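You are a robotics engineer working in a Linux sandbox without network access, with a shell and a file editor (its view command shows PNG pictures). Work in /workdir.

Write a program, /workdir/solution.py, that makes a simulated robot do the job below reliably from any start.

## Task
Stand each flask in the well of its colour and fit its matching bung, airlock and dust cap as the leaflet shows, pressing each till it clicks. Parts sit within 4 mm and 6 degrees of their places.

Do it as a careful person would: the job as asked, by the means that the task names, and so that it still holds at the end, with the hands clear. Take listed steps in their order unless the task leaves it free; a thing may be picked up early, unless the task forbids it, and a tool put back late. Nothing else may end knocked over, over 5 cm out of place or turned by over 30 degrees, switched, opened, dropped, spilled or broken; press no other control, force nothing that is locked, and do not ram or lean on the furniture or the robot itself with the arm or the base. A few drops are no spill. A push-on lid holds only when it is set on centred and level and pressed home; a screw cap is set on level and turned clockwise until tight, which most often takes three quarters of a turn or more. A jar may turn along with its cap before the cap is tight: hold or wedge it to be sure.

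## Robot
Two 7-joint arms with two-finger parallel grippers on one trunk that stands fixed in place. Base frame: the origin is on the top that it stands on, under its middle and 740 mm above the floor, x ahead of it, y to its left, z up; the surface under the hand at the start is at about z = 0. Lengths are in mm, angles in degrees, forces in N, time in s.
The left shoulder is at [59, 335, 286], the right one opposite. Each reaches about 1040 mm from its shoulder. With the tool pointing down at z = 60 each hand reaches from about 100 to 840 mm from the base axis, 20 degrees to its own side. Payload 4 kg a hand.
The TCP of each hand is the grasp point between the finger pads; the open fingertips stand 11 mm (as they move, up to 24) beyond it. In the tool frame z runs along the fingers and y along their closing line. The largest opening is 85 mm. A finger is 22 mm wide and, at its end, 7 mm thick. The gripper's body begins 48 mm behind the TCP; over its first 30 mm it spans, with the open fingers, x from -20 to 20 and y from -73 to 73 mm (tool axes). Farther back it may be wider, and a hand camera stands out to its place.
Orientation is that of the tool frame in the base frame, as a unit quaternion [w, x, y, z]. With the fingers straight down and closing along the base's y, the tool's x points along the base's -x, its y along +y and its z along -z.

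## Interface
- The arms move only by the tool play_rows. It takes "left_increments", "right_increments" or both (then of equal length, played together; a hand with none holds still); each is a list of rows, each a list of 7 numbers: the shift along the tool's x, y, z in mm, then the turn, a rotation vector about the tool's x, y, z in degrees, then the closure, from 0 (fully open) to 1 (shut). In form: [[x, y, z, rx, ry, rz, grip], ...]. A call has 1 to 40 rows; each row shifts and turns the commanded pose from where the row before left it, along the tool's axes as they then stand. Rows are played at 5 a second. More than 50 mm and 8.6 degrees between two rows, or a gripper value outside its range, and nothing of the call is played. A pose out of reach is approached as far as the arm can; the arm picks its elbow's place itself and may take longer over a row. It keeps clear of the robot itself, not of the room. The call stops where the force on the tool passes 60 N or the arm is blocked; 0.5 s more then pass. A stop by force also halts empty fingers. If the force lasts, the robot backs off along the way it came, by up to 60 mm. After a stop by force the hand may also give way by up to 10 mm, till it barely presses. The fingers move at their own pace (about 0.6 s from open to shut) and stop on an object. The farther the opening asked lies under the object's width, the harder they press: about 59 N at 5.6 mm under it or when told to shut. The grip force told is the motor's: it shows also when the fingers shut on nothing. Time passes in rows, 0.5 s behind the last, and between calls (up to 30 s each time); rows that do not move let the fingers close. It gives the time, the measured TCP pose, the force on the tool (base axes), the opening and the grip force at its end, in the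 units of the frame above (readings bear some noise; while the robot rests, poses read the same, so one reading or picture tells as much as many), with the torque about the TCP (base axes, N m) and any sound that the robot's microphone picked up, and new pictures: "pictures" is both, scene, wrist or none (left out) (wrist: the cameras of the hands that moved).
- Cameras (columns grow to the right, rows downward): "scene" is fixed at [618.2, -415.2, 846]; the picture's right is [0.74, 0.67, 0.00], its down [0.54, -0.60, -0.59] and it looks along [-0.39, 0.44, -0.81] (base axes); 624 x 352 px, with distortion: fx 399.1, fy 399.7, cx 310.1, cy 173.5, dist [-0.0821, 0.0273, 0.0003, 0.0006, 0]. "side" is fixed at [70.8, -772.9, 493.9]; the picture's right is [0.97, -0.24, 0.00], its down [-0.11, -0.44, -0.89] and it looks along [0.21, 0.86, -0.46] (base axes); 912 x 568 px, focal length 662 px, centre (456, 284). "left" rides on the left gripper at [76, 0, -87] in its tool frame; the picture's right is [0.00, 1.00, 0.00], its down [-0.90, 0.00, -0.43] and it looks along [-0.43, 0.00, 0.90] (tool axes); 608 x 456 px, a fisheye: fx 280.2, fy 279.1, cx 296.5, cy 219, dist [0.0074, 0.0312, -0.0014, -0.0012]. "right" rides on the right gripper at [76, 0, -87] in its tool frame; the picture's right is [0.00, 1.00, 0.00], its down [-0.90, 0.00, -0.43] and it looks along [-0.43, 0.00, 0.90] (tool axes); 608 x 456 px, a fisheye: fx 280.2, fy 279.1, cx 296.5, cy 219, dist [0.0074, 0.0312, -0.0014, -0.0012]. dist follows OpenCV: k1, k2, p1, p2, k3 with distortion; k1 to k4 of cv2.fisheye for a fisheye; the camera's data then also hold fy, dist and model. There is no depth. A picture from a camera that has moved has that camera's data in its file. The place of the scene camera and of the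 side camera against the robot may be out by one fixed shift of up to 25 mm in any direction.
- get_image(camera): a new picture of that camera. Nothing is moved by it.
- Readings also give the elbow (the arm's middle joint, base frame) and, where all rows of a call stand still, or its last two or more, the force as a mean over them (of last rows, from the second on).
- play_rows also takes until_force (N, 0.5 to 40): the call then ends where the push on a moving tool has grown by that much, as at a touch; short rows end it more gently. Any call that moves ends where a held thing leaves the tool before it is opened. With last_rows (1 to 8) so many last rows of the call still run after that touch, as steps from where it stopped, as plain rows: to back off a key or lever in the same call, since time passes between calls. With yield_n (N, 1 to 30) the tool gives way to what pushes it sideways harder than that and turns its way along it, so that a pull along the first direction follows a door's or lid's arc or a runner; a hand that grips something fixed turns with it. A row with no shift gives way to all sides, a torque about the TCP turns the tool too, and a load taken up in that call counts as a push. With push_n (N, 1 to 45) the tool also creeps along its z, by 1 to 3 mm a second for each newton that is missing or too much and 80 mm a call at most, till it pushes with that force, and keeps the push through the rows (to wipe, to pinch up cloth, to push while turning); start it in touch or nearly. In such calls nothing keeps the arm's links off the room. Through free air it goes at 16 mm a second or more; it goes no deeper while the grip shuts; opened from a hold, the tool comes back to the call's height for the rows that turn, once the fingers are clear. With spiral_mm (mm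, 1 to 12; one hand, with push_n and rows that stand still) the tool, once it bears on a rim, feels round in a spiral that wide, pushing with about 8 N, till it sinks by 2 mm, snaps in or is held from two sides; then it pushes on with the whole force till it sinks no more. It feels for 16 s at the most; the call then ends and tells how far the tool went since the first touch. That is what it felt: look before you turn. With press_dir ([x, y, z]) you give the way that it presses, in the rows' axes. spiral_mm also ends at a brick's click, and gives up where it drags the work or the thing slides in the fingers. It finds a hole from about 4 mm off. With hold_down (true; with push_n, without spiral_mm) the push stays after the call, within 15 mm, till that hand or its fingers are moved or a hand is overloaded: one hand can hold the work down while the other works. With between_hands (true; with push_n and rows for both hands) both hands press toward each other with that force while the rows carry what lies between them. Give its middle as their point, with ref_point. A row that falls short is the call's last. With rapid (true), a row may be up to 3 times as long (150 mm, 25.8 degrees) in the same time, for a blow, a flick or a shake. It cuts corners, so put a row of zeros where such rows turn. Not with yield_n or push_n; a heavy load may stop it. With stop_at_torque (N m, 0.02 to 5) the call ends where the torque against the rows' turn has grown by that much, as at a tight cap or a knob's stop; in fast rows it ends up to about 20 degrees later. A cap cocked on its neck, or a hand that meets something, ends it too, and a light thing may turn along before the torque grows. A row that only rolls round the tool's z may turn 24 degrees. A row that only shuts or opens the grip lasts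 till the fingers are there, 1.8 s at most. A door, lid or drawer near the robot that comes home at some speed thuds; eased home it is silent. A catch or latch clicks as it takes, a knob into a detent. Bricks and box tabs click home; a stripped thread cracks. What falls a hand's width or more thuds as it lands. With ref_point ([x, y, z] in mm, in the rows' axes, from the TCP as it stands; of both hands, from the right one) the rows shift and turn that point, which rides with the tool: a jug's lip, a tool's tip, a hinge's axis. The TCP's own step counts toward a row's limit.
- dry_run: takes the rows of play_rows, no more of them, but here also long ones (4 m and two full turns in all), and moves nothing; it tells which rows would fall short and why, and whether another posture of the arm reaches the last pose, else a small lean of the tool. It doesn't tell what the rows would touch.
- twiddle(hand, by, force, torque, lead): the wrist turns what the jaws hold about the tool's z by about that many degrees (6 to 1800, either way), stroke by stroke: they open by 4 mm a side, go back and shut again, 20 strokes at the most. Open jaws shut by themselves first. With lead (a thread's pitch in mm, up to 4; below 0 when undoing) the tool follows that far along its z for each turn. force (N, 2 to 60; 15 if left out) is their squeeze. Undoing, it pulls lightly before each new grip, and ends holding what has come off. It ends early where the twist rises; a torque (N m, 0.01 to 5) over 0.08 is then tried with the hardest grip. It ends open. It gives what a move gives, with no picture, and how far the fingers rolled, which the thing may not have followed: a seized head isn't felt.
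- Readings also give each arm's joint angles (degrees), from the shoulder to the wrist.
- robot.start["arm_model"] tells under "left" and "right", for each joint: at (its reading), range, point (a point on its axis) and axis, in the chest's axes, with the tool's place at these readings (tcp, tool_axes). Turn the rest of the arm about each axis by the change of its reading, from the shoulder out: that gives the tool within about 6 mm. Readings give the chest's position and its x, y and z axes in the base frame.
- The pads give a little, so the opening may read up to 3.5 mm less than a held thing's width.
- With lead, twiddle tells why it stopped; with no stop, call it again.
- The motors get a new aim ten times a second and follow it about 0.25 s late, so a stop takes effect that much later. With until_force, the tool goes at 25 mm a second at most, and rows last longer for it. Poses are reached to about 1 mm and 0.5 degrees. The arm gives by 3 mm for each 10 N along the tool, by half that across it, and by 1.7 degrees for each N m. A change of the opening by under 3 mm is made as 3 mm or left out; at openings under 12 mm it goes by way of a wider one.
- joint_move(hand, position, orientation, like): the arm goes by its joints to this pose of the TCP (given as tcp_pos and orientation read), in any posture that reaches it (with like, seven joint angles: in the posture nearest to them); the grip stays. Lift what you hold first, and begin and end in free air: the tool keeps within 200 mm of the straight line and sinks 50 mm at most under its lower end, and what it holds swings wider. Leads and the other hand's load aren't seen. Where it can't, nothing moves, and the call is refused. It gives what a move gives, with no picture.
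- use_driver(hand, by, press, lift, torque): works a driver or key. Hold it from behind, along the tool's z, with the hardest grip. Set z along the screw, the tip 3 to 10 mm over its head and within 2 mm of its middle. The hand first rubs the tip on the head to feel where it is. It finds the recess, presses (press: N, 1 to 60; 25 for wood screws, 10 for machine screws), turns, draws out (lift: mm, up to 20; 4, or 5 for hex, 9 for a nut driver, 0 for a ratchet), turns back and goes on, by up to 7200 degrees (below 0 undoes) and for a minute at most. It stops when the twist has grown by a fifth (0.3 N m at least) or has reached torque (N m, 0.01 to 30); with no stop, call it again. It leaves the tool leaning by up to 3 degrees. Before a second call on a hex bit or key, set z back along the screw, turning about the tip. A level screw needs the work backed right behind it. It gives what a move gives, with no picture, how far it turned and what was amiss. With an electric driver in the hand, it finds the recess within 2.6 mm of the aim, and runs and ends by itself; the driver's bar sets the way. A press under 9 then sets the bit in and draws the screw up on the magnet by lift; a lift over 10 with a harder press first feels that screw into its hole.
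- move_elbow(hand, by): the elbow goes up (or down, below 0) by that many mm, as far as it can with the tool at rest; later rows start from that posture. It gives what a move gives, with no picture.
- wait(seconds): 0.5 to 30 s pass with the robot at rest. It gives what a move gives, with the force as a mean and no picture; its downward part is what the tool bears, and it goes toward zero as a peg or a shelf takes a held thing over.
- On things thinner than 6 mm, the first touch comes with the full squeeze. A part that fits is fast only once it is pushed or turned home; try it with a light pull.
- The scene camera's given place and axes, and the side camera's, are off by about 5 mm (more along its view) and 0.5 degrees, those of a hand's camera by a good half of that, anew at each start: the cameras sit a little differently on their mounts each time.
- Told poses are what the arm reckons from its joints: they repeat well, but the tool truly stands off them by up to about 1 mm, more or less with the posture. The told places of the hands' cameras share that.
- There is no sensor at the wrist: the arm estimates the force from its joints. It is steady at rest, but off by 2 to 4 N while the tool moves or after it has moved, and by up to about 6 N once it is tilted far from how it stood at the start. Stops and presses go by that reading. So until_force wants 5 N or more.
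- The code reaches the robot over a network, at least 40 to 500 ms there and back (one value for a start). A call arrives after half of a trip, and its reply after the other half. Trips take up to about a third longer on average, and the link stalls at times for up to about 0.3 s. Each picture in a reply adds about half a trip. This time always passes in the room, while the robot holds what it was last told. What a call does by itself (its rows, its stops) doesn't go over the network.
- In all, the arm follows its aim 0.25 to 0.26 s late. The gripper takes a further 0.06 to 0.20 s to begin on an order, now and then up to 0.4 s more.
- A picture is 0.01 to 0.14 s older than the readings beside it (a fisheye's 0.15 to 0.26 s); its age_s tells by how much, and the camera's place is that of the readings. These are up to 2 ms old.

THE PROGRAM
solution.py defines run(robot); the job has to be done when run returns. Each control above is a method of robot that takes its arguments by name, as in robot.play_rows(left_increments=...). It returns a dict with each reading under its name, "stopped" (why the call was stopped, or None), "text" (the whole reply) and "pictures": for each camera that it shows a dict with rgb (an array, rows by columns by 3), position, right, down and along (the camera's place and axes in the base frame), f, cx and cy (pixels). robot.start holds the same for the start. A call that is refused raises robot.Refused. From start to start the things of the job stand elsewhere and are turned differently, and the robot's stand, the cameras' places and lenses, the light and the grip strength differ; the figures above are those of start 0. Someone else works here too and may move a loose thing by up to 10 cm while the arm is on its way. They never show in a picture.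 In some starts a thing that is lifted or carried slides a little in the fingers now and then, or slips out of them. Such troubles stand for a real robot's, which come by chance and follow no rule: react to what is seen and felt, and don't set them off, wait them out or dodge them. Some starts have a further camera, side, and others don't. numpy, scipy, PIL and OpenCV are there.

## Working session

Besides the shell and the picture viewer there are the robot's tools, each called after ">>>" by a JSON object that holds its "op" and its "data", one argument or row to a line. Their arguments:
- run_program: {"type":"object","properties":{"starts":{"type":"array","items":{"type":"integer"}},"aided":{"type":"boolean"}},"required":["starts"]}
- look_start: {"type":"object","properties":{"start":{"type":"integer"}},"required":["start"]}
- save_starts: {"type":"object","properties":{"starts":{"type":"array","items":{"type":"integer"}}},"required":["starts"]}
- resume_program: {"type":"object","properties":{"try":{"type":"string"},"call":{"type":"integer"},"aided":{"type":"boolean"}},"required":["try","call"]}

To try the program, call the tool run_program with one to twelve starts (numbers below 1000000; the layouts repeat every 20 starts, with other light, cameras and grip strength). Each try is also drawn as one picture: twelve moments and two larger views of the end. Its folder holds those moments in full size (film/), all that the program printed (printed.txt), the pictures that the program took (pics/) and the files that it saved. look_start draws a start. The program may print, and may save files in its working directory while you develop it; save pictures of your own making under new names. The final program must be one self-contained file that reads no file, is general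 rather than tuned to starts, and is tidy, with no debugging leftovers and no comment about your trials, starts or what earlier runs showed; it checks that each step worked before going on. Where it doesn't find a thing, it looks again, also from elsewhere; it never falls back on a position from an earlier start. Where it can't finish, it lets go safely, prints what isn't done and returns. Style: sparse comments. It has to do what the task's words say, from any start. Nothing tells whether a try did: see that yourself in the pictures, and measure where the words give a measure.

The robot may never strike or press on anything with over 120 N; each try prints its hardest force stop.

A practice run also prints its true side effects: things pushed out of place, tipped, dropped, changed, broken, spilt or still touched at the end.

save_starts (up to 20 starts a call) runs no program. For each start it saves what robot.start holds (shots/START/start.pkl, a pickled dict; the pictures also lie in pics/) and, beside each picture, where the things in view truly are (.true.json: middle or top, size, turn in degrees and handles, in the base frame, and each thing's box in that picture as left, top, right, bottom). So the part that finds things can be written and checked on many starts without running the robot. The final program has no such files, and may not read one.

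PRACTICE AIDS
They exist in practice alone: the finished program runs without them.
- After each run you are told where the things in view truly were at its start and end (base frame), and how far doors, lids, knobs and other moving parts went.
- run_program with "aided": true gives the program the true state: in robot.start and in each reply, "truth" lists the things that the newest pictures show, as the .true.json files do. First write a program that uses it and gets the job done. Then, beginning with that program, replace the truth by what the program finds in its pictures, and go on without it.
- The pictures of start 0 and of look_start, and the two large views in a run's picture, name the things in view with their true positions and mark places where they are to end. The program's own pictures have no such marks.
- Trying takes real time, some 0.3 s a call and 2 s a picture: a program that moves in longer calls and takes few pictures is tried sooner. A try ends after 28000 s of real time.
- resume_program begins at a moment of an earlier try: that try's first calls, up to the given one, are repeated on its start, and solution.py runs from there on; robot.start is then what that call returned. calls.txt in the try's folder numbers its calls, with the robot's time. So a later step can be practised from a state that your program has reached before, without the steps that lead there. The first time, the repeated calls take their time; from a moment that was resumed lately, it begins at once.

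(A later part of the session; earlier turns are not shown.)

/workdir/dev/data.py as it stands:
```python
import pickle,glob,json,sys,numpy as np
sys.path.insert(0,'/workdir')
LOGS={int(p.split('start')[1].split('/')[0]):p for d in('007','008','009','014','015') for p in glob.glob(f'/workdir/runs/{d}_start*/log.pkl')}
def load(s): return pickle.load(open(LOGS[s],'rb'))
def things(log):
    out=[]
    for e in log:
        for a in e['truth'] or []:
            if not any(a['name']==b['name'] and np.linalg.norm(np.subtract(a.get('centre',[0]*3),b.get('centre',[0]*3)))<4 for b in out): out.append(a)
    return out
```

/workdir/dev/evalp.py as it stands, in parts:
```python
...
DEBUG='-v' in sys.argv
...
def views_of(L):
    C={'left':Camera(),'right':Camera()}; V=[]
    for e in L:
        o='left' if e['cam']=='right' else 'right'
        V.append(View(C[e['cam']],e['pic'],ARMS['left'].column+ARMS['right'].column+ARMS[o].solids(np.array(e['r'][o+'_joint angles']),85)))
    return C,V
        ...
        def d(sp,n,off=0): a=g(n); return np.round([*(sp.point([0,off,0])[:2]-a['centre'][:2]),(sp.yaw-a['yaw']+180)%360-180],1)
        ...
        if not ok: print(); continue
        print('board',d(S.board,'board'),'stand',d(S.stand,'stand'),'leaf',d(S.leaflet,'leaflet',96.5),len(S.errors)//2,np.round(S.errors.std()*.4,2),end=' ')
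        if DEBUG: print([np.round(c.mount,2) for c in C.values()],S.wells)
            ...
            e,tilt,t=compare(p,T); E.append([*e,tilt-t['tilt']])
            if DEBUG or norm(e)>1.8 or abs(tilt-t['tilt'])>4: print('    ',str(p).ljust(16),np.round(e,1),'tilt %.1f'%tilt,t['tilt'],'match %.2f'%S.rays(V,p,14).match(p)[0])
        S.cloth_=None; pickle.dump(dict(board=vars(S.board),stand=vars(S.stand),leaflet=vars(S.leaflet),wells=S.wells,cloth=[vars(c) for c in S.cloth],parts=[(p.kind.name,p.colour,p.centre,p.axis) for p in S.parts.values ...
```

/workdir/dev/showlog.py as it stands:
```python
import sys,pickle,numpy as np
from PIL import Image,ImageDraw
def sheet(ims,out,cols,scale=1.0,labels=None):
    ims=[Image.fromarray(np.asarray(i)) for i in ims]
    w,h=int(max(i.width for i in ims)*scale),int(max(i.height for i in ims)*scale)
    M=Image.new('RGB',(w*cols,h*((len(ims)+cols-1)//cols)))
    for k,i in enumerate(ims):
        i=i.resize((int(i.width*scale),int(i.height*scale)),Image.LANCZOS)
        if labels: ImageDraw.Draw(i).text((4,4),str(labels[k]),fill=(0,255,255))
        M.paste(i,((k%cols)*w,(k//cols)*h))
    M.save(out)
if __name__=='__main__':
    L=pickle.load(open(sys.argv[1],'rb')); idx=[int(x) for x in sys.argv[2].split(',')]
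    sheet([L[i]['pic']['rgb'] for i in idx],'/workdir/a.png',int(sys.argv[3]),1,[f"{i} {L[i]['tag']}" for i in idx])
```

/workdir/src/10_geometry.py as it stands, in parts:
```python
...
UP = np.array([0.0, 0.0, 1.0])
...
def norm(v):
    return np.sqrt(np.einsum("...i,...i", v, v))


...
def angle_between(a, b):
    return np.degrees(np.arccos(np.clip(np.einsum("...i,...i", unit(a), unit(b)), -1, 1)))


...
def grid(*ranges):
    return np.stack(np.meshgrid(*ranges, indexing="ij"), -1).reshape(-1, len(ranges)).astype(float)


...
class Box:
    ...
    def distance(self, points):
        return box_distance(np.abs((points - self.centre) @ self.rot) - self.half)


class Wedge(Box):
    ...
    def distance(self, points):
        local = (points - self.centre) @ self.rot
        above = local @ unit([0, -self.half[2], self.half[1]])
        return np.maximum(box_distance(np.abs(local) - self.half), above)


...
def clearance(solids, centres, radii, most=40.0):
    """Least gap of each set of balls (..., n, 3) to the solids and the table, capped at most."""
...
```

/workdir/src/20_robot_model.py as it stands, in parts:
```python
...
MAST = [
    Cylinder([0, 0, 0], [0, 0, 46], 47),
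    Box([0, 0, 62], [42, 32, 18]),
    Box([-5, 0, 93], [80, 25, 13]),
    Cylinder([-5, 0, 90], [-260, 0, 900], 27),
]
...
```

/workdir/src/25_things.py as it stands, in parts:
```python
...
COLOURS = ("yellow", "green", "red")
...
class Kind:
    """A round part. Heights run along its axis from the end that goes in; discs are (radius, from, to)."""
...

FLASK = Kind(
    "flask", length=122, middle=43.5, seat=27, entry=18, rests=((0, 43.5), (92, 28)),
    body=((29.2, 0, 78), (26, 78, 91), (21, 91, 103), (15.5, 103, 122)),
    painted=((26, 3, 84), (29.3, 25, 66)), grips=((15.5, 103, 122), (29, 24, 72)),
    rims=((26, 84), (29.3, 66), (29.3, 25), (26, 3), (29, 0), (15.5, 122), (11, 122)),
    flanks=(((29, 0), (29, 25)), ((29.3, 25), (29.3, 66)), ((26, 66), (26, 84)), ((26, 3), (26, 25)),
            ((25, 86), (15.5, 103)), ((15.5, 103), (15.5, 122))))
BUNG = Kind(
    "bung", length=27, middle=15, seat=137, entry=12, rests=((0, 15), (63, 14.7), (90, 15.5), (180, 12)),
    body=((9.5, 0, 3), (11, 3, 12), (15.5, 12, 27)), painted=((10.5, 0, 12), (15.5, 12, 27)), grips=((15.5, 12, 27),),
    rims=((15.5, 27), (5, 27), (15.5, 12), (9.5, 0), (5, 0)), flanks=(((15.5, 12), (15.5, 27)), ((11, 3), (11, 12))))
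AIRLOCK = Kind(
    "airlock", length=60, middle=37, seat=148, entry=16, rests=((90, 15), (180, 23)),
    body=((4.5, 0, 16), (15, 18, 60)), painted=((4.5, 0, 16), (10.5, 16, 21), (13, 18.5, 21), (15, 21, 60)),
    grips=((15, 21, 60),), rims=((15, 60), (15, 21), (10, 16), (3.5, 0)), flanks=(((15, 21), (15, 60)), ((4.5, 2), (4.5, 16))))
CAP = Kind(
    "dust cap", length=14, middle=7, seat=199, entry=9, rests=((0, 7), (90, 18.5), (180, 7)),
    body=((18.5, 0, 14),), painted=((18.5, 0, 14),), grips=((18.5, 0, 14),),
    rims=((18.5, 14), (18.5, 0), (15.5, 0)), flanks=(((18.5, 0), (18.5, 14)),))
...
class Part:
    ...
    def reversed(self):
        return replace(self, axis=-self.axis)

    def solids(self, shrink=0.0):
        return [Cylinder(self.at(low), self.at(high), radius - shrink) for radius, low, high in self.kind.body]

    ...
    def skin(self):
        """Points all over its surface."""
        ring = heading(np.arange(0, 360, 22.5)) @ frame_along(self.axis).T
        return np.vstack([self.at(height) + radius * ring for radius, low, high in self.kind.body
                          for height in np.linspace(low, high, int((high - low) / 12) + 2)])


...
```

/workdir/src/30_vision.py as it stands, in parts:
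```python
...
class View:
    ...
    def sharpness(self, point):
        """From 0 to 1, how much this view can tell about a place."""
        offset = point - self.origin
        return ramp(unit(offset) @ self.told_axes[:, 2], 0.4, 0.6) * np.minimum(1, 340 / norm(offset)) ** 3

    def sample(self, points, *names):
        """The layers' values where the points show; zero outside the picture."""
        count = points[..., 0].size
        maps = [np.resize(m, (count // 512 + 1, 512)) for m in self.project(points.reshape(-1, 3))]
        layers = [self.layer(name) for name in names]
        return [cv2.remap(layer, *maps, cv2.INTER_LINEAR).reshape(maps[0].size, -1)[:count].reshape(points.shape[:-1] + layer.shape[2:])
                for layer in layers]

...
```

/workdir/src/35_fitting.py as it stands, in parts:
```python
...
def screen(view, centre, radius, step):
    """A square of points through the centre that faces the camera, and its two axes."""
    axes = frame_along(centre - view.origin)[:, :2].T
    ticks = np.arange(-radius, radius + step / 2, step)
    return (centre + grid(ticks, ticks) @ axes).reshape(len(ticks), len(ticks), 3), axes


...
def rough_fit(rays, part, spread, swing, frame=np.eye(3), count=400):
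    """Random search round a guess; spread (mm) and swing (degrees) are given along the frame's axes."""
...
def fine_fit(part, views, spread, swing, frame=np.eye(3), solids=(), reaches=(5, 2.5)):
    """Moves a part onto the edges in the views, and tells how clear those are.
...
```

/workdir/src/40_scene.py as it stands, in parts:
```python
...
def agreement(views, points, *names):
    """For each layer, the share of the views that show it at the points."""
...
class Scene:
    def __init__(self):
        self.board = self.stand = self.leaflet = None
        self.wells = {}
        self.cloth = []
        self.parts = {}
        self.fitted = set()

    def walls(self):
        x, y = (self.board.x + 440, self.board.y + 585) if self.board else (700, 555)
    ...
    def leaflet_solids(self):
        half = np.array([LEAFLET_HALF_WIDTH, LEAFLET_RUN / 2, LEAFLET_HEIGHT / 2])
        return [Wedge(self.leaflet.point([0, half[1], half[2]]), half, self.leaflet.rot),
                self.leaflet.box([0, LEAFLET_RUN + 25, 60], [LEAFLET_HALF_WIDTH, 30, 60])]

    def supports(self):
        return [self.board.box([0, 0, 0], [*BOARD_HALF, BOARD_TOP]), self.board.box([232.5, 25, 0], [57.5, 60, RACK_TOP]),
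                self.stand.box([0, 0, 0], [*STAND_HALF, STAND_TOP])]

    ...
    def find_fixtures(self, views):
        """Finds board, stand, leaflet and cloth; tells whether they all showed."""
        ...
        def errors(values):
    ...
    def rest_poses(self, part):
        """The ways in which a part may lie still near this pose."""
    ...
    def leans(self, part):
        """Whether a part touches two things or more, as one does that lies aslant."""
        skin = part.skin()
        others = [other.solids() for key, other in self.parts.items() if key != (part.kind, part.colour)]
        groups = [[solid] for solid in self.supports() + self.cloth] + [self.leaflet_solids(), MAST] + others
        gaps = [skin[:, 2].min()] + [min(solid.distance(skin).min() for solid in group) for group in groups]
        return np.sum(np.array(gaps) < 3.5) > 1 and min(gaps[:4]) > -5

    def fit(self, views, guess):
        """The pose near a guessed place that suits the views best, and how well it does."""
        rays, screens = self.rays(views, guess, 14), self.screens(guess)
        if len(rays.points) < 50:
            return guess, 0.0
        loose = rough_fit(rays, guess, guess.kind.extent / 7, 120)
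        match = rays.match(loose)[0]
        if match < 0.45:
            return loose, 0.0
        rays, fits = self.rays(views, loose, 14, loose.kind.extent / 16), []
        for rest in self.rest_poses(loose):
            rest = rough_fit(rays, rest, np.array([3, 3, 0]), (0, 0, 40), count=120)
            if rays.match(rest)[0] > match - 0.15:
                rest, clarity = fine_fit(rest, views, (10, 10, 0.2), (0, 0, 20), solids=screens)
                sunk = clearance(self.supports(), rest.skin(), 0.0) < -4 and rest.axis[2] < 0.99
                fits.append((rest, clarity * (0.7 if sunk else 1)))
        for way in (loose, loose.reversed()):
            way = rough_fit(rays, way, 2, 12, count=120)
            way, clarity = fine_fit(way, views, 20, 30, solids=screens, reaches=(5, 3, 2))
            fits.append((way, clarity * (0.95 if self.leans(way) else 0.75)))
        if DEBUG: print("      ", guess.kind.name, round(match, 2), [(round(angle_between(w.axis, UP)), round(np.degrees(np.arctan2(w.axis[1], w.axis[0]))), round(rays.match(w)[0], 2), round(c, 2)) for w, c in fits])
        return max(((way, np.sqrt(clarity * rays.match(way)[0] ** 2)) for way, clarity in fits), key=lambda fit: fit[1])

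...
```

View /workdir/a.png

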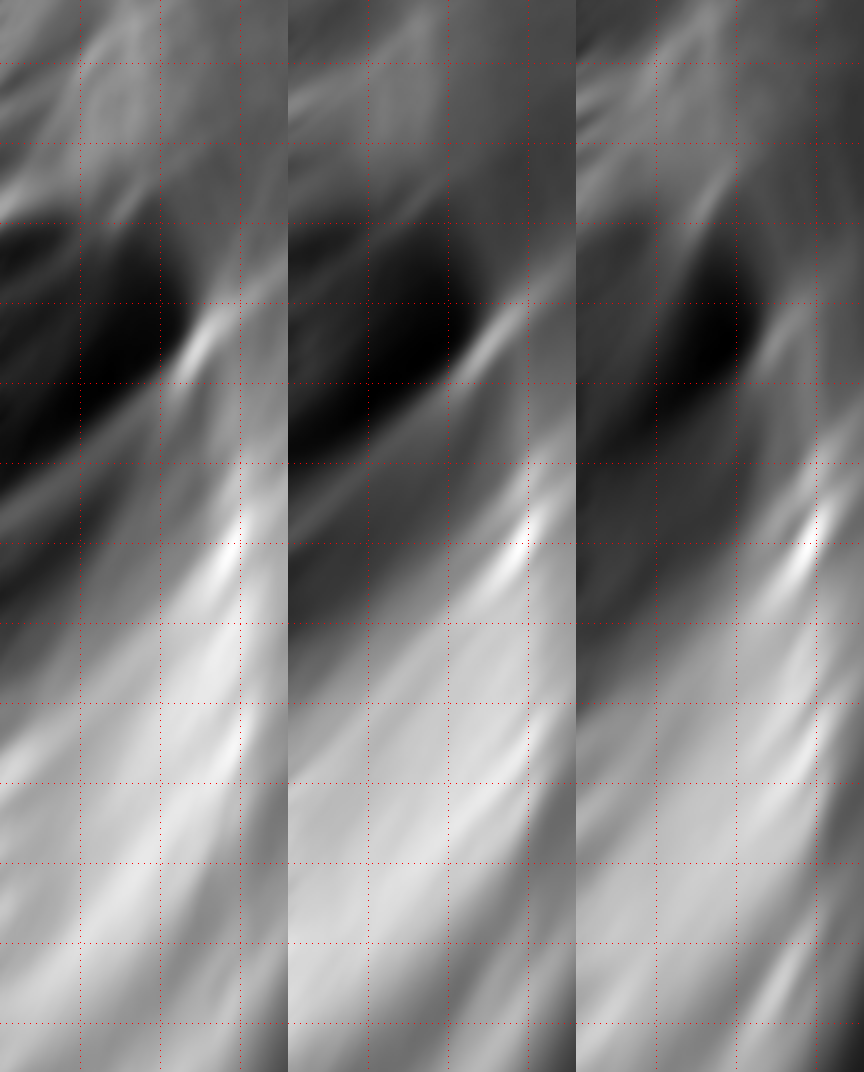

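```bash
cd /workdir && python3 - <<'E'
p='src/25_things.py'; s=open(p).read()
a=s.index("FLASK = Kind("); b=s.index("BUNG = Kind(")
s=s[:a]+'''FLASK = Kind(
    "flask", length=122, middle=45, seat=27, entry=18, rests=((0, 45), (92, 28)),
    body=((29.2, 0, 78), (26.5, 78, 92), (21, 92, 103), (16, 103, 122)),
    painted=((25.3, 4, 84.5), (29.3, 27, 67.5)), grips=((16, 103, 122), (29, 24, 72)),
    rims=((24.8, 84.5), (29.3, 67.5), (29.3, 60), (29.3, 34.5), (29.3, 27), (25.5, 4), (16, 122), (11, 122)),
    flanks=(((29, 2), (29, 27)), ((29.3, 27), (29.3, 67.5)), ((26, 70), (24.8, 84.5)), ((26, 5), (26, 27)),
            ((26, 88), (16, 103)), ((16, 103), (16, 122))))
'''+s[b:]
open(p,'w').write(s)
p='src/40_scene.py'; s=open(p).read()
a=s.index("    def fit(self, views, guess)")
s=s[:a]+'''    def outline_fit(self, views, guess):
        """The pose near a guessed place whose outline suits the patch of its colour best, and how well it does."""
        rays = self.rays(views, guess, 14)
        if len(rays.points) < 50:
            return guess, 0.0
        part = rough_fit(rays, guess, guess.kind.extent / 7, 120)
        return part, rays.match(part)[0]

    def best_pose(self, views, loose):
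        """Tries the rest poses near an outline fit and free ones; the best and its score."""
        rays, screens, fits = self.rays(views, loose, 14, loose.kind.extent / 14), self.screens(loose), []
        least = rays.match(loose)[0] - 0.15
        rests = [rough_fit(rays, rest, np.array([3, 3, 0]), (0, 0, 40), count=100) for rest in self.rest_poses(loose)]
        for rest in rests:
            if rays.match(rest)[0] > least:
                rest, clarity = fine_fit(rest, views, (10, 10, 0.2), (0, 0, 20), solids=screens)
                sunk = clearance(self.supports(), rest.skin(), 0.0) < -4 and rest.axis[2] < 0.99
                fits.append((rest, clarity * (0.7 if sunk else 1)))
        for way in (loose, loose.reversed()):
            way = rough_fit(rays, way, 2, 12, count=100)
            way, clarity = fine_fit(way, views, 20, 30, solids=screens, reaches=(5, 3, 2))
            fits.append((way, clarity * (0.95 if self.leans(way) else 0.75)))
        if DEBUG: print("      ", loose.kind.name, [(round(angle_between(w.axis, UP)), round(np.degrees(np.arctan2(w.axis[1], w.axis[0]))), round(rays.match(w)[0], 2), round(float(c), 2)) for w, c in fits])
        return max(((way, np.sqrt(clarity) * rays.match(way)[0]) for way, clarity in fits), key=lambda fit: fit[1])

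    def find_parts(self, views):
        """Looks for all parts whose place is not known."""
        xs, ys = np.arange(-390, 440, 6) + self.board.x, np.arange(-700, 600, 6) + self.board.y
        points = grid(xs, ys, (7, 15, 23, 31, 40, 50, 60, 70))
        over = clearance(self.supports() + self.cloth, points[:, None], 0.0)
        free = (over > 3) & (clearance(MAST, points[:, None], 0.0) > 3) & (
            clearance(self.leaflet_solids(), points[:, None] + UP * 5, 0.0) > 10)
        shown = dict(zip(COLOURS, agreement(views, points, *COLOURS) * free))
        for kinds, blur, highest in (([FLASK], (7, 7, 3), 70), ([BUNG, AIRLOCK, CAP], (3, 3, 1), 32)):
            for colour in COLOURS:
                known = [solid for part in self.parts.values() for solid in part.solids()]
                heat = shown[colour] ** 2 * (clearance(known, points[:, None] + UP * 0.1, 0.0) > 5)
                heat = ndimage.uniform_filter(heat.reshape(len(xs), len(ys), -1), blur).ravel() * (over < highest)
                self.pick_out(views, colour, [kind for kind in kinds if (kind, colour) not in self.parts], points, heat)

    def pick_out(self, views, colour, kinds, points, heat):
        """Fits the kinds at the hottest places and keeps the fits that match best."""
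        fits, sure = [], set()
        for _ in range(len(kinds) + 4):
            seed = points[heat.argmax()]
            if heat.max() < 0.12 or len(sure) == len(kinds):
                break
            outlines = [self.outline_fit(views, Part(kind, colour, seed, UP)) for kind in kinds]
            part, match = max(outlines, key=lambda fit: fit[1])
            tried = [self.best_pose(views, loose) for loose, own in outlines if own > max(0.5, match - 0.1)]
            part, score = max(tried, key=lambda fit: fit[1], default=(part, 0.0))
            if DEBUG: print("   seed", colour, seed.round(), round(float(heat.max()), 2), [round(m, 2) for _, m in outlines], [(p.kind.name, round(float(s), 2)) for p, s in tried])
            heat[norm(points - seed) < 25] = 0
            if score > 0.3:
                heat[np.min([solid.distance(points) for solid in part.solids()], 0) < 16] = 0
                fits += [fit for fit in tried if fit[1] > max(0.3, score - 0.06)]
                sure |= {part.kind} if score > (0.4 if part.kind is FLASK else 0.46) else set()
        for part, score in sorted(fits, key=lambda fit: -fit[1]):
            taken = [solid for other in self.parts.values() for solid in other.solids()]
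            if (part.kind, colour) not in self.parts and clearance(taken, part.centre[None], 0.0) > 3:
                self.parts[part.kind, colour] = part
                self.marks[part.kind, colour] = score


'''
s=s.replace("        self.fitted = set()\n","        self.fitted = set()\n        self.marks = {}\n")
open(p,'w').write(s)
p='dev/evalp.py'; s=open(p).read()
s=s.replace("""            if DEBUG or norm(e)>1.8 or abs(tilt-t['tilt'])>4: print('    ',str(p).ljust(16),np.round(e,1),'tilt %.1f'%tilt,t['tilt'],'match %.2f'%S.rays(V,p,14).match(p)[0])""",
"""            if DEBUG or norm(e)>2.2 or abs(tilt-t['tilt'])>4 or S.marks[p.kind,p.colour]<.42: print('    ',str(p).ljust(16),np.round(e,1),'tilt %.1f'%tilt,t['tilt'],'score %.2f'%S.marks[p.kind,p.colour])""")
s=s.replace("""        print('board',d(S.board,'board'),'stand',d(S.stand,'stand'),'leaf',d(S.leaflet,'leaflet',96.5),len(S.errors)//2,np.round(S.errors.std()*.4,2),end=' ')""",
"""        if DEBUG or s in(23,27): print('board',d(S.board,'board'),'stand',d(S.stand,'stand'),'leaf',d(S.leaflet,'leaflet',96.5),len(S.errors)//2,np.round(S.errors.std()*.4,2),end=' ')""")
open(p,'w').write(s)
E
export OMP_NUM_THREADS=1; (python3 dev/evalp.py 20 21 22 23 24 25 26 27 28 29 > /tmp/e1.txt 2>&1 & python3 dev/evalp.py 30 31 32 33 34 35 36 37 38 39 > /tmp/e2.txt 2>&1; wait); cat /tmp/e1.txt /tmp/e2.txt
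```

```text
20 True [0.25 0.92 0.74] n 12 t 4 36
21 True [0.19 0.84 0.57] n 12 t 4 37
22 True [0.19 0.96 0.84] n 12 t 3 43
     red flask        [ 0.1  0.7 -0.4] tilt 0.0 0 score 0.42
     green dust cap   [ 1.3 -0.  -3.4] tilt 19.9 23 score 0.73
23 True [0.24 0.95 0.85] board [-0.5 -1.8 -0.1] stand [-0.2 -0.3 -0.1] leaf [ 0.1 -0.2  0.1] 21 0.24 n 12 t 3 33
     yellow flask     [-0.9  1.3 -8. ] tilt 0.0 0 score 0.48
24 True [0.23 0.93 0.77] n 11 t 3 53
     yellow flask     [ 1.3  2.5 -8.4] tilt 0.0 0 score 0.52
     yellow dust cap  [ 0.2  0.1 -0.3] tilt 0.0 0 score 0.41
25 True [0.28 0.99 0.74] n 12 t 3 39
     red flask        [ 2.2 -0.7 -0.4] tilt 58.9 60 score 0.47
26 True [0.28 0.95 0.79] n 12 t 4 33
27 True [0.2  0.88 0.76] board [0.5 0.8 0.1] stand [ 0.7 -0.   0. ] leaf [ 2.5 -2.6 -0.2] 21 0.25 n 12 t 3 41
     red flask        [ 0.3 -0.1 -0.3] tilt 0.0 0 score 0.41
28 True [0.24 0.96 0.88] n 12 t 3 41
     green flask      [-2.8  0.5 -7.7] tilt 0.0 0 score 0.45
     yellow dust cap  [-0.1  0.4 -0.1] tilt 0.0 0 score 0.41
     red airlock      [ 0.6 -1.5 -3.3] tilt 91.6 90 score 0.49
29 True [0.24 0.94 0.75] n 12 t 3 35
30 True [0.27 0.95 0.75] n 12 t 4 44
     green airlock    [-1.2  2.  -0.1] tilt 90.0 90 score 0.58
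31 True [0.3  0.94 0.73] n 12 t 4 33
     green dust cap   [-0.  -0.2 -1. ] tilt 21.9 26 score 0.66
32 True [0.24 0.86 0.74] n 11 t 3 42
33 True [0.27 0.91 0.73] n 12 t 3 45
34 True [0.27 0.89 0.78] n 12 t 3 35
     green dust cap   [1.1 0.8 7.1] tilt 26.9 0 score 0.56
35 True [0.24 0.9  0.73] n 12 t 3 35
     red flask        [-26.8  -3.4   0.3] tilt 92.0 92 score 0.41
     yellow airlock   [-1.5 -0.3 -2.5] tilt 92.8 90 score 0.52
36 True [0.19 0.89 0.76] n 12 t 4 36
     green dust cap   [-0.1  0.9 -2.2] tilt 23.2 26 score 0.70
37 True [0.26 0.96 0.89] n 12 t 3 35
     red airlock      [ 1.3  0.  -2.3] tilt 92.5 90 score 0.58
38 True [0.32 0.99 0.86] n 12 t 3 37
39 True [0.26 0.95 0.8 ] n 12 t 3 43
     yellow airlock   [ 1.2 -0.2 -3.7] tilt 25.9 30 score 0.57
     yellow dust cap  [-0.3 -0.2 -0.3] tilt 0.0 0 score 0.41
```

```bash
cd /workdir && export OMP_NUM_THREADS=1; (python3 dev/evalp.py -v 24 35 > /tmp/e1.txt 2>&1 & python3 dev/evalp.py -v 32 34 > /tmp/e2.txt 2>&1; wait); cat /tmp/e1.txt /tmp/e2.txt | grep -E -B3 "seed (yellow|red.*flask|green.*cap)" | cut -c1-220 | head -120
```

```text
24 True [0.23 0.93 0.77] board [0.  0.  0.2] stand [-0.6 -0.1  0. ] leaf [ 1.9  2.2 -0.2] 23 0.33 [array([ 1.79, -0.94,  0.35,  0.13, -0.21,  0.04]), array([ 0.12,  1.62,  1.92,  0.01, -0.48,  0.1 ])] {'yellow': np.float
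       flask [(0, -153, 0.77, 0.45), (1, -153, 0.79, 0.37), (161, 58, 0.78, 0.38)]
   seed yellow [357. 361.  70.] 0.94 [0.79] [('flask', 0.52)]
       flask [(0, -69, 0.71, 0.52), (10, -58, 0.74, 0.35), (152, 136, 0.72, 0.35)]
   seed green [183. 349.  70.] 0.8 [0.75] [('flask', 0.52)]
       flask [(0, -139, 0.65, 0.53), (1, -130, 0.66, 0.4), (178, 74, 0.64, 0.38)]
   seed red [321. 253.  70.] 0.71 [0.66] [('flask', 0.48)]
       airlock [(90, 53, 0.85, 0.51), (90, -126, 0.74, 0.37), (93, 53, 0.85, 0.49), (100, -123, 0.75, 0.37)]
   seed yellow [ 411. -137.    7.] 0.97 [0.63, 0.82, 0.65] [('airlock', 0.61)]
       bung [(0, -12, 0.81, 0.65), (63, 3, 0.77, 0.45), (63, -157, 0.74, 0.43), (90, -14, 0.77, 0.41), (90, -171, 0.77, 0.44), (180, -38, 0.67, 0.4), (3, -21, 0.82, 0.49), (179, -179, 0.8, 0.41)]
       dust cap [(90, 2, 0.76, 0.38), (90, -177, 0.76, 0.41), (75, -41, 0.75, 0.31), (98, 146, 0.75, 0.33)]
   seed yellow [ 69. -59.   7.] 0.92 [0.84, 0.7, 0.77] [('bung', 0.65), ('dust cap', 0.49)]
   seed yellow [369. 403.  23.] 0.68 [0.02, 0.0, 0.0] []
       bung [(180, -162, 0.53, 0.27), (10, 15, 0.54, 0.23), (141, -157, 0.53, 0.21)]
       dust cap [(0, -2, 0.58, 0.51), (180, 179, 0.58, 0.45), (46, -39, 0.56, 0.27), (136, 144, 0.55, 0.27)]
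   seed yellow [219.  43.  15.] 0.48 [0.55, 0.5, 0.54] [('bung', 0.28), ('dust cap', 0.41)]
   seed yellow [387. 391.   7.] 0.46 [0.0, 0.0, 0.03] []
       bung [(158, 3, 0.65, 0.24), (21, -114, 0.64, 0.21)]
       airlock [(90, 53, 0.85, 0.51), (90, -126, 0.75, 0.37), (180, 5, 0.56, 0.21), (85, 55, 0.85, 0.43), (101, -123, 0.75, 0.35)]
       dust cap [(95, -42, 0.6, 0.24), (85, 137, 0.61, 0.21)]
   seed yellow [ 393. -125.   40.] 0.41 [0.56, 0.65, 0.56] [('bung', 0.32), ('airlock', 0.61), ('dust cap', 0.3)]
       dust cap [(90, -4, 0.48, 0.22), (94, 176, 0.43, 0.25)]
   seed yellow [261. 157.  50.] 0.38 [0.41, 0.46, 0.5] [('dust cap', 0.23)]
--
   seed green [ 357. -215.   31.] 0.97 [0.61, 0.73, 0.6] [('airlock', 0.53)]
       bung [(0, 163, 0.63, 0.29), (63, 68, 0.67, 0.31), (63, 109, 0.66, 0.28), (90, 129, 0.57, 0.3), (180, 27, 0.64, 0.27), (126, -26, 0.74, 0.25), (25, 164, 0.68, 0.23)]
       dust cap [(0, -178, 0.79, 0.54), (180, -9, 0.79, 0.52), (9, 129, 0.79, 0.4), (169, 0, 0.79, 0.38)]
   seed green [ 345. -257.   23.] 0.96 [0.73, 0.68, 0.79] [('bung', 0.37), ('dust cap', 0.58)]
       bung [(0, -13, 0.89, 0.71), (63, -16, 0.83, 0.5), (63, 138, 0.77, 0.34), (90, -7, 0.8, 0.41), (90, 147, 0.82, 0.47), (180, 20, 0.72, 0.41), (3, -13, 0.89, 0.53), (178, 156, 0.87, 0.43)]
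       dust cap [(90, 176, 0.75, 0.36), (90, -8, 0.75, 0.33), (110, 176, 0.84, 0.34), (72, -5, 0.82, 0.31)]
   seed green [171. 187.  31.] 0.92 [0.89, 0.78, 0.83] [('bung', 0.74), ('dust cap', 0.49)]
--
     red dust cap     [-0.4  0.4 -0.2] tilt 0.0 0 score 0.71
35 True [0.24 0.9  0.73] board [-3.  0.  0.] stand [-1.2 -0.5 -0.1] leaf [-2.3 -1.8 -0.5] 21 0.21 [array([-1.17,  2.6 ,  0.56, -0.17,  0.2 , -0.15]), array([-0.15,  2.68, -7.77,  0.12, -0.06,  0.41])] {'yellow': np.float
       flask [(0, -168, 0.79, 0.5), (0, -141, 0.79, 0.38), (177, 64, 0.77, 0.36)]
   seed yellow [356. 306.  70.] 0.91 [0.79] [('flask', 0.56)]
       flask [(0, -42, 0.73, 0.54), (1, -44, 0.73, 0.4), (166, 143, 0.71, 0.36)]
   seed green [182. 294.  70.] 0.82 [0.76] [('flask', 0.53)]
       flask [(0, -14, 0.49, 0.32), (92, -176, 0.6, 0.46), (92, 6, 0.61, 0.44), (56, -154, 0.64, 0.31), (122, 26, 0.62, 0.33)]
   seed red [494. 204.  31.] 0.72 [0.62] [('flask', 0.41)]
       bung [(0, 17, 0.85, 0.68), (63, 14, 0.8, 0.47), (63, -157, 0.74, 0.34), (90, -7, 0.78, 0.38), (90, -159, 0.79, 0.45), (180, 11, 0.73, 0.4), (3, 16, 0.86, 0.52), (178, -155, 0.83, 0.41)]
       dust cap [(90, -5, 0.74, 0.34), (90, 175, 0.74, 0.37), (72, -45, 0.74, 0.28), (110, 143, 0.76, 0.3)]
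   seed yellow [134. -54.  15.] 0.93 [0.86, 0.71, 0.76] [('bung', 0.7), ('dust cap', 0.45)]
       airlock [(90, -65, 0.77, 0.45), (90, 112, 0.7, 0.36), (93, -64, 0.78, 0.45), (84, 117, 0.7, 0.38)]
   seed yellow [ 518. -138.   23.] 0.88 [0.63, 0.76, 0.63] [('airlock', 0.52)]
       bung [(0, 23, 0.57, 0.25), (63, 73, 0.62, 0.22), (63, 18, 0.62, 0.23), (90, 147, 0.56, 0.25), (90, 13, 0.54, 0.25), (180, -157, 0.61, 0.27), (118, 176, 0.65, 0.22), (15, 9, 0.62, 0.22)]
       dust cap [(0, 16, 0.74, 0.57), (180, -161, 0.74, 0.5), (2, 7, 0.74, 0.43), (173, -166, 0.74, 0.38)]
   seed yellow [260. -24.  15.] 0.69 [0.67, 0.6, 0.74] [('bung', 0.32), ('dust cap', 0.56)]
       bung [(0, -98, 0.92, 0.74), (90, 98, 0.85, 0.47), (90, -92, 0.82, 0.42), (177, 96, 0.91, 0.44), (1, -111, 0.92, 0.55)]
       dust cap [(90, 100, 0.76, 0.37), (90, -84, 0.76, 0.33), (127, 169, 0.86, 0.34), (54, -14, 0.85, 0.32)]
   seed green [308. 210.  40.] 0.98 [0.9, 0.79, 0.85] [('bung', 0.79), ('dust cap', 0.51)]
       airlock [(90, 124, 0.88, 0.55), (90, -59, 0.77, 0.41), (92, 124, 0.88, 0.54), (101, -53, 0.8, 0.35)]
   seed green [ 530. -204.   23.] 0.93 [0.72, 0.89, 0.74] [('airlock', 0.66)]
       dust cap [(0, 157, 0.89, 0.62), (180, -112, 0.89, 0.61), (174, -113, 0.89, 0.44), (4, 153, 0.89, 0.47)]
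   seed green [ 242. -246.   23.] 0.92 [0.79, 0.76, 0.9] [('dust cap', 0.7)]
--
     red airlock      [-1.6  0.4  0. ] tilt 90.0 90 score 0.55
32 True [0.24 0.86 0.74] board [-0.2 -0.2  0.2] stand [-0.3 -0.3 -0. ] leaf [ 5.2  0.6 -0.2] 21 0.24 [array([-0.27, -0.55,  2.03,  0.3 , -0.11,  0.15]), array([-0.75,  0.58,  5.3 , -0.58,  0.25, -0.22])] {'yellow': np.fl
       flask [(0, 81, 0.76, 0.49), (92, -78, 0.57, 0.25), (1, 89, 0.76, 0.37), (177, 104, 0.75, 0.36)]
   seed yellow [311. 312.  70.] 0.89 [0.73] [('flask', 0.53)]
--
       flask [(0, -81, 0.37, 0.29), (92, -32, 0.45, 0.24), (92, 147, 0.44, 0.25), (89, -6, 0.47, 0.21), (79, 172, 0.48, 0.22)]
   seed green [ 221. -258.   23.] 0.4 [0.53] [('flask', 0.23)]
       flask [(0, -169, 0.61, 0.51), (1, -146, 0.62, 0.38), (143, 60, 0.58, 0.32)]
   seed red [431. 204.  70.] 0.68 [0.62] [('flask', 0.44)]
       bung [(0, -90, 0.62, 0.29), (63, -95, 0.61, 0.28), (63, 121, 0.63, 0.31), (90, -61, 0.64, 0.27), (90, 105, 0.61, 0.29), (180, 57, 0.6, 0.29), (107, -66, 0.64, 0.24), (58, 126, 0.63, 0.24)]
       airlock [(90, -72, 0.68, 0.33), (90, 112, 0.78, 0.45), (180, 46, 0.58, 0.22), (102, -64, 0.72, 0.27), (91, 112, 0.78, 0.34)]
       dust cap [(90, 7, 0.65, 0.33), (90, -173, 0.65, 0.3), (90, 13, 0.64, 0.26), (91, -168, 0.64, 0.25)]
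   seed yellow [ 497. -126.    7.] 0.88 [0.68, 0.71, 0.7] [('bung', 0.35), ('airlock', 0.52), ('dust cap', 0.37)]
       bung [(0, 12, 0.78, 0.58), (63, -8, 0.76, 0.41), (63, -151, 0.74, 0.3), (90, -31, 0.73, 0.33), (90, 94, 0.72, 0.35), (180, -2, 0.7, 0.37), (2, 17, 0.79, 0.44), (145, -164, 0.78, 0.31)]
       dust cap [(90, 133, 0.68, 0.28), (90, -50, 0.67, 0.26), (100, 125, 0.69, 0.24), (76, -46, 0.68, 0.24)]
   seed yellow [137. -24.   7.] 0.85 [0.79, 0.65, 0.7] [('bung', 0.59), ('dust cap', 0.36)]
       bung [(0, -12, 0.62, 0.27), (63, 50, 0.69, 0.28), (63, -27, 0.69, 0.28), (90, -35, 0.63, 0.29), (90, 148, 0.65, 0.32), (180, -163, 0.66, 0.29), (30, 37, 0.69, 0.25), (122, 177, 0.71, 0.24)]
       dust cap [(0, 18, 0.73, 0.53), (90, 11, 0.62, 0.25), (90, -168, 0.62, 0.29), (180, -161, 0.72, 0.48), (169, -168, 0.72, 0.38), (4, 12, 0.72, 0.41)]
   seed yellow [ 143. -156.    7.] 0.74 [0.72, 0.56, 0.74] [('bung', 0.37), ('dust cap', 0.53)]
       bung [(0, -9, 0.91, 0.71), (63, -11, 0.85, 0.5), (63, -7, 0.85, 0.5), (90, -95, 0.81, 0.44), (90, 135, 0.83, 0.47), (2, -5, 0.91, 0.53), (177, -160, 0.89, 0.44)]
       dust cap [(90, 175, 0.76, 0.38), (90, -6, 0.75, 0.35), (110, -174, 0.84, 0.35), (73, 5, 0.83, 0.32)]
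   seed green [197. 108.  23.] 0.97 [0.91, 0.78, 0.84] [('bung', 0.77), ('dust cap', 0.49)]
       bung [(0, -61, 0.67, 0.39), (63, -83, 0.62, 0.38), (63, 76, 0.68, 0.42), (90, -95, 0.63, 0.34), (90, 82, 0.58, 0.38), (180, -71, 0.65, 0.4), (94, -95, 0.64, 0.3), (77, 83, 0.67, 0.31)]
       airlock [(90, 82, 0.81, 0.52), (90, -98, 0.73, 0.38), (180, -166, 0.63, 0.35), (89, 82, 0.82, 0.4), (99, -101, 0.78, 0.33)]
       dust cap [(90, -169, 0.61, 0.35), (90, 11, 0.63, 0.34), (107, 175, 0.68, 0.34), (74, -3, 0.7, 0.32)]
   seed green [ 215. -228.   23.] 0.96 [0.7, 0.77, 0.74] [('bung', 0.44), ('airlock', 0.59), ('dust cap', 0.39)]
       bung [(0, 140, 0.76, 0.41), (63, 65, 0.81, 0.39), (63, 7, 0.81, 0.42), (90, 176, 0.73, 0.26), (90, -4, 0.74, 0.25), (180, 12, 0.72, 0.35), (104, 167, 0.75, 0.42), (43, 35, 0.79, 0.29)]
       dust cap [(0, 6, 0.79, 0.52), (180, 169, 0.82, 0.37), (16, 176, 0.88, 0.62), (167, -9, 0.88, 0.59)]
   seed green [ 173. -234.   23.] 0.95 [0.79, 0.52, 0.87] [('bung', 0.52), ('dust cap', 0.69)]
--
     red airlock      [-0.9  0.6 -0.2] tilt 90.0 90 score 0.52
34 True [0.27 0.89 0.78] board [ 0.2  0.8 -0.6] stand [ 0.2  0.1 -0.2] leaf [2.4 0.4 0.2] 25 0.16 [array([ 0.95, -1.32, -2.3 , -0.16,  0.09,  0.28]), array([ 2.32,  1.28,  3.73, -0.26, -0.07,  0.21])] {'yellow': np.float
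       flask [(92, 97, 0.77, 0.53), (92, -84, 0.77, 0.47), (92, 97, 0.77, 0.4), (83, -83, 0.75, 0.37)]
   seed yellow [268. 335.   7.] 0.84 [0.76] [('flask', 0.56)]
       flask [(0, -97, 0.48, 0.35), (92, -3, 0.63, 0.47), (92, 176, 0.63, 0.53), (65, -7, 0.59, 0.32), (111, 171, 0.64, 0.34)]
   seed green [ 76. 131.  40.] 0.71 [0.64] [('flask', 0.46)]
       flask [(0, -110, 0.6, 0.54), (1, -103, 0.6, 0.4), (178, 75, 0.59, 0.39)]
   seed red [346. 161.  70.] 0.64 [0.59] [('flask', 0.44)]
       bung [(0, 14, 0.84, 0.67), (63, 9, 0.8, 0.49), (63, -141, 0.75, 0.4), (90, 9, 0.79, 0.42), (90, -155, 0.8, 0.44), (180, 11, 0.7, 0.41), (3, 14, 0.85, 0.51), (178, -153, 0.81, 0.4)]
       dust cap [(90, -7, 0.78, 0.39), (90, 176, 0.79, 0.41), (82, -9, 0.8, 0.31), (100, 174, 0.8, 0.34)]
   seed yellow [  82. -109.    7.] 0.95 [0.86, 0.73, 0.8] [('bung', 0.69), ('dust cap', 0.5)]
       bung [(0, -17, 0.67, 0.3), (63, 81, 0.74, 0.29), (63, 20, 0.75, 0.29), (90, 98, 0.65, 0.27), (90, 10, 0.67, 0.32), (180, -150, 0.72, 0.33), (89, 149, 0.69, 0.25), (21, 30, 0.71, 0.23)]
       dust cap [(0, 42, 0.88, 0.63), (180, -145, 0.88, 0.57), (172, -151, 0.88, 0.43), (3, 43, 0.88, 0.47)]
   seed yellow [ 208. -157.   31.] 0.94 [0.77, 0.71, 0.83] [('bung', 0.41), ('dust cap', 0.7)]
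       airlock [(90, 61, 0.81, 0.49), (90, -119, 0.72, 0.37), (93, 60, 0.81, 0.49), (101, -116, 0.71, 0.35)]
   seed yellow [ 358. -235.   23.] 0.91 [0.62, 0.79, 0.65] [('airlock', 0.57)]
       bung [(0, -21, 0.92, 0.75), (90, 139, 0.84, 0.49), (90, -3, 0.8, 0.43), (178, 178, 0.91, 0.46), (3, -19, 0.92, 0.56)]
       airlock [(180, 146, 0.74, 0.33), (169, 146, 0.79, 0.37), (12, -49, 0.72, 0.34)]
       dust cap [(90, -60, 0.76, 0.35), (90, 119, 0.76, 0.38), (71, -10, 0.84, 0.32), (111, 175, 0.86, 0.36)]
   seed green [208. 101.  40.] 0.97 [0.9, 0.8, 0.86] [('bung', 0.8), ('airlock', 0.48), ('dust cap', 0.52)]
       bung [(0, 56, 0.76, 0.37), (63, 19, 0.81, 0.35), (63, 21, 0.81, 0.35), (90, -149, 0.77, 0.39), (90, -150, 0.77, 0.39), (180, -166, 0.73, 0.33), (130, -72, 0.8, 0.33), (15, 92, 0.76, 0.3)]
       dust cap [(90, -117, 0.75, 0.28), (90, 59, 0.76, 0.26), (27, -91, 0.91, 0.37), (155, 94, 0.91, 0.36)]
   seed green [ 226. -343.   23.] 0.95 [0.83, 0.79, 0.9] [('bung', 0.48), ('dust cap', 0.56)]
```

```bash
cd /workdir && grep -A14 -E "^n 11" /tmp/e1.txt /tmp/e2.txt | cut -c1-120; cat > dev/crops.py <<'E'
import sys; sys.path.insert(0,'dev')
from evalp import *
from showlog import sheet
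# usage: crops.py start,x,y,z,radius,layer ...
ims=[];lab=[]
for a in sys.argv[1:]:
    s,x,y,z,r,layer=a.split(','); L=load(int(s)); C,V=views_of(L); S=Scene(); S.find_fixtures(V); c=np.array([x,y,z],float); r=float(r)
    vs=sorted(V,key=lambda v:-v.sharpness(c)*v.sample(c[None],'seen')[0][0])[:6]
    for name in ('rgb',layer):
        for v in vs:
            pts,_=screen(v,c,r,2*r/199); im=v.sample(pts[:200,:200],name)[0]; ims.append(np.uint8(np.clip(im*255,0,255))); lab.append(f'{s} d={norm(c-v.origin):.0f}')
sheet(ims,'a.png',6,1,lab)
E
python3 - <<'E'
import sys; sys.path.insert(0,'/workdir/dev')
from data import *
for s in (24,32,34):
    print(s,[(t['name'][-6:],t['centre']) for t in things(load(s)) if t['name'][-3:] in('cap','ock')])
E
```

```text
/tmp/e1.txt:n 11 t 3 50
/tmp/e1.txt-     yellow flask     [ 1.3  2.5 -8.4] tilt 0.0 0 score 0.52
/tmp/e1.txt-     green flask      [-0.2 -0.1 -0.1] tilt 0.0 0 score 0.52
/tmp/e1.txt-     red flask        [-0.8  0.3 -0.1] tilt 0.0 0 score 0.48
/tmp/e1.txt-     yellow bung      [ 0.2  0.4 -0.5] tilt 0.0 0 score 0.65
/tmp/e1.txt-     yellow airlock   [-1.5  0.5 -0. ] tilt 90.0 90 score 0.61
/tmp/e1.txt-     yellow dust cap  [ 0.2  0.1 -0.3] tilt 0.0 0 score 0.41
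/tmp/e1.txt-     green bung       [-0.5  0.2 -0.8] tilt 0.0 0 score 0.74
/tmp/e1.txt-     green dust cap   [-0.2  0.8 -0.1] tilt 0.0 0 score 0.58
/tmp/e1.txt-     green airlock    [-0.5  0.9 -0. ] tilt 90.0 90 score 0.53
/tmp/e1.txt-     red bung         [ 0.3 -0.1 -0.7] tilt 0.0 0 score 0.76
/tmp/e1.txt-     red dust cap     [-0.4  0.4 -0.2] tilt 0.0 0 score 0.71
/tmp/e1.txt-35 True [0.24 0.9  0.73] board [-3.  0.  0.] stand [-1.2 -0.5 -0.1] leaf [-2.3 -1.8 -0.5] 21 0.21 [array([-1
/tmp/e1.txt-       flask [(0, -168, 0.79, 0.5), (0, -141, 0.79, 0.38), (177, 64, 0.77, 0.36)]
/tmp/e1.txt-   seed yellow [356. 306.  70.] 0.91 [0.79] [('flask', 0.56)]
--
/tmp/e2.txt:n 11 t 3 40
/tmp/e2.txt-     yellow flask     [-0.1 -0.5 -0.3] tilt 0.0 0 score 0.53
/tmp/e2.txt-     red flask        [-0.  -0.1 -0.5] tilt 0.0 0 score 0.44
/tmp/e2.txt-     yellow bung      [ 0.6  0.3 -0.7] tilt 0.0 0 score 0.59
/tmp/e2.txt-     yellow dust cap  [ 1.2  0.1 -0.3] tilt 0.0 0 score 0.53
/tmp/e2.txt-     yellow airlock   [-0.6 -0.4 -0.2] tilt 90.0 90 score 0.52
/tmp/e2.txt-     green bung       [ 0.  -0.4 -0.9] tilt 0.0 0 score 0.77
/tmp/e2.txt-     green dust cap   [ 0.4 -0.3 -1. ] tilt 16.4 20 score 0.69
/tmp/e2.txt-     green airlock    [-0.  -0.9  0.1] tilt 90.0 90 score 0.59
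/tmp/e2.txt-     red dust cap     [-0.2 -0.2 -0.1] tilt 0.0 0 score 0.70
/tmp/e2.txt-     red bung         [ 0.2 -0.4 -0.1] tilt 63.0 63 score 0.60
/tmp/e2.txt-     red airlock      [-0.9  0.6 -0.2] tilt 90.0 90 score 0.52
/tmp/e2.txt-34 True [0.27 0.89 0.78] board [ 0.2  0.8 -0.6] stand [ 0.2  0.1 -0.2] leaf [2.4 0.4 0.2] 25 0.16 [array([ 0
/tmp/e2.txt-       flask [(92, 97, 0.77, 0.53), (92, -84, 0.77, 0.47), (92, 97, 0.77, 0.4), (83, -83, 0.75, 0.37)]
/tmp/e2.txt-   seed yellow [268. 335.   7.] 0.84 [0.76] [('flask', 0.56)]
24 [('irlock', [402.0, -149.0, 15.0]), ('st cap', [212.0, 35.0, 16.0]), ('irlock', [357.0, -207.0, 24.0]), ('st cap', [349.0, -259.0, 16.0]), ('irlock', [244.0, -146.0, 40.0]), ('st cap', [70.0, 106.0, 7.0])]
32 [('irlock', [502.0, -146.0, 15.0]), ('st cap', [138.0, -147.0, 7.0]), ('irlock', [210.0, -249.0, 24.0]), ('st cap', [165.0, -239.0, 13.0]), ('irlock', [408.0, -235.0, 24.0]), ('st cap', [260.0, -123.0, 16.0])]
34 [('irlock', [365.0, -232.0, 24.0]), ('st cap', [205.0, -164.0, 16.0]), ('irlock', [204.0, -265.0, 24.0]), ('st cap', [233.0, -343.0, 16.0]), ('irlock', [376.0, -320.0, 24.0]), ('st cap', [31.0, -201.0, 7.0])]
```

```bash
cd /workdir && sed -n '1,/^n 11/p' /tmp/e1.txt | grep -B3 "seed red" | cut -c1-200 | tail -22; sed -n '1,/^n 11/p' /tmp/e2.txt | head -12| cut -c1-200; python3 - <<'E'
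import sys; sys.path.insert(0,'/workdir/dev')
from data import *
print([(t['name'],t['centre']) for t in things(load(32)) if 'flask' in t['name']])
E
python3 dev/crops.py 24,244,-146,45,50,red 34,233,-343,16,40,green 35,523,207,27,80,red
```

```text
   seed red [153.  91.  40.] 0.96 [0.89, 0.77, 0.81] [('bung', 0.76), ('dust cap', 0.49)]
       bung [(0, 0, 0.7, 0.34), (63, -43, 0.8, 0.39), (63, 35, 0.79, 0.38), (90, 40, 0.76, 0.36), (90, 43, 0.76, 0.36), (180, 177, 0.78, 0.4), (49, -27, 0.79, 0.29), (167, 152, 0.81, 0.31)]
       dust cap [(0, -7, 0.89, 0.64), (180, 176, 0.88, 0.62), (2, -15, 0.89, 0.48), (173, 176, 0.88, 0.48)]
   seed red [ 75. 109.   7.] 0.94 [0.83, 0.65, 0.89] [('bung', 0.5), ('dust cap', 0.71)]
       bung [(12, 143, 0.71, 0.28), (161, -141, 0.74, 0.28)]
       dust cap [(51, 156, 0.7, 0.22), (127, -37, 0.65, 0.23)]
   seed red [ 243. -149.   50.] 0.78 [0.75, 0.63, 0.7] [('bung', 0.39), ('dust cap', 0.33)]
       bung [(0, 0, 0.7, 0.34), (63, -45, 0.8, 0.39), (63, 34, 0.79, 0.38), (90, 42, 0.76, 0.36), (90, -158, 0.73, 0.36), (180, 177, 0.78, 0.4), (49, -29, 0.8, 0.3), (141, 135, 0.82, 0.3)]
       airlock [(90, 80, 0.59, 0.24), (90, 70, 0.58, 0.26), (180, 23, 0.58, 0.24), (134, 158, 0.78, 0.27), (49, -29, 0.75, 0.29)]
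       dust cap [(90, 21, 0.73, 0.32), (90, 172, 0.68, 0.38), (69, 2, 0.87, 0.38), (120, 179, 0.87, 0.39)]
   seed red [ 87. 103.  31.] 0.76 [0.73, 0.65, 0.7] [('bung', 0.5), ('airlock', 0.41), ('dust cap', 0.55)]
       bung [(85, -75, 0.48, 0.14), (86, 73, 0.48, 0.15)]
       airlock [(90, -88, 0.46, 0.15), (90, 83, 0.45, 0.15), (97, -81, 0.6, 0.18), (96, 76, 0.58, 0.17)]
       dust cap [(76, 179, 0.56, 0.23), (92, -4, 0.59, 0.23)]
   seed red [255. -17.  50.] 0.48 [0.51, 0.56, 0.6] [('bung', 0.19), ('airlock', 0.25), ('dust cap', 0.29)]
       airlock [(90, -92, 0.48, 0.16), (89, 87, 0.47, 0.16)]
       dust cap [(87, 178, 0.58, 0.27), (89, -2, 0.57, 0.22)]
   seed red [255. -53.  50.] 0.45 [0.53, 0.59, 0.66] [('airlock', 0.19), ('dust cap', 0.3)]
       bung [(180, 17, 0.78, 0.42), (3, -11, 0.91, 0.54), (146, -180, 0.87, 0.38)]
       airlock [(180, 126, 0.64, 0.29), (147, 163, 0.77, 0.34), (36, -14, 0.68, 0.29)]
       dust cap [(0, -178, 0.7, 0.32), (180, 8, 0.71, 0.36), (50, 70, 0.78, 0.29), (125, -89, 0.7, 0.29)]
   seed red [123.  97.   7.] 0.36 [0.69, 0.72, 0.67] [('bung', 0.67), ('airlock', 0.45), ('dust cap', 0.43)]
32 True [0.24 0.86 0.74] board [-0.2 -0.2  0.2] stand [-0.3 -0.3 -0. ] leaf [ 5.2  0.6 -0.2] 21 0.24 [array([-0.27, -0.55,  2.03,  0.3 , -0.11,  0.15]), array([-0.75,  0.58,  5.3 , -0.58,  0.25, -0.22
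       flask [(0, 81, 0.76, 0.49), (92, -78, 0.57, 0.25), (1, 89, 0.76, 0.37), (177, 104, 0.75, 0.36)]
   seed yellow [311. 312.  70.] 0.89 [0.73] [('flask', 0.53)]
   seed green [ 203. -240.   23.] 0.64 [0.49] []
   seed green [ 167. -240.   15.] 0.55 [0.48] []
   seed green [191. 114.  23.] 0.49 [0.22] []
   seed green [ 221. -234.   40.] 0.46 [0.48] []
       flask [(0, -81, 0.37, 0.29), (92, -32, 0.45, 0.24), (92, 147, 0.44, 0.25), (89, -6, 0.47, 0.21), (79, 172, 0.48, 0.22)]
   seed green [ 221. -258.   23.] 0.4 [0.53] [('flask', 0.23)]
       flask [(0, -169, 0.61, 0.51), (1, -146, 0.62, 0.38), (143, 60, 0.58, 0.32)]
   seed red [431. 204.  70.] 0.68 [0.62] [('flask', 0.44)]
       bung [(0, -90, 0.62, 0.29), (63, -95, 0.61, 0.28), (63, 121, 0.63, 0.31), (90, -61, 0.64, 0.27), (90, 105, 0.61, 0.29), (180, 57, 0.6, 0.29), (107, -66, 0.64, 0.24), (58, 126, 0.63, 0.24)]
[('slate flask stand', [340.0, 10.0, 27.0]), ('ginger flask', [309.0, 308.0, 70.0]), ('nettle flask', [225.0, 210.0, 70.0]), ('bramble flask', [426.0, 202.0, 70.0])]Traceback (most recent call last):
  File "/workdir/dev/crops.py", line 12, in <module>
    sheet(ims,'a.png',6,1,lab)
    ~~~~~^^^^^^^^^^^^^^^^^^^^^
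  File "/workdir/dev/showlog.py", line 9, in sheet
    if labels: ImageDraw.Draw(i).text((4,4),str(labels[k]),fill=(0,255,255))
               ~~~~~~~~~~~~~~~~~~~~~~^^^^^^^^^^^^^^^^^^^^^^^^^^^^^^^^^^^^^^^
    ink = getink(fill)
    ink, fill_ink = self._getink(fill)
                    ~~~~~~~~~~~~^^^^^^
    result_ink = self.draw.draw_ink(ink)
TypeError: color must be int or single-element tuple
```

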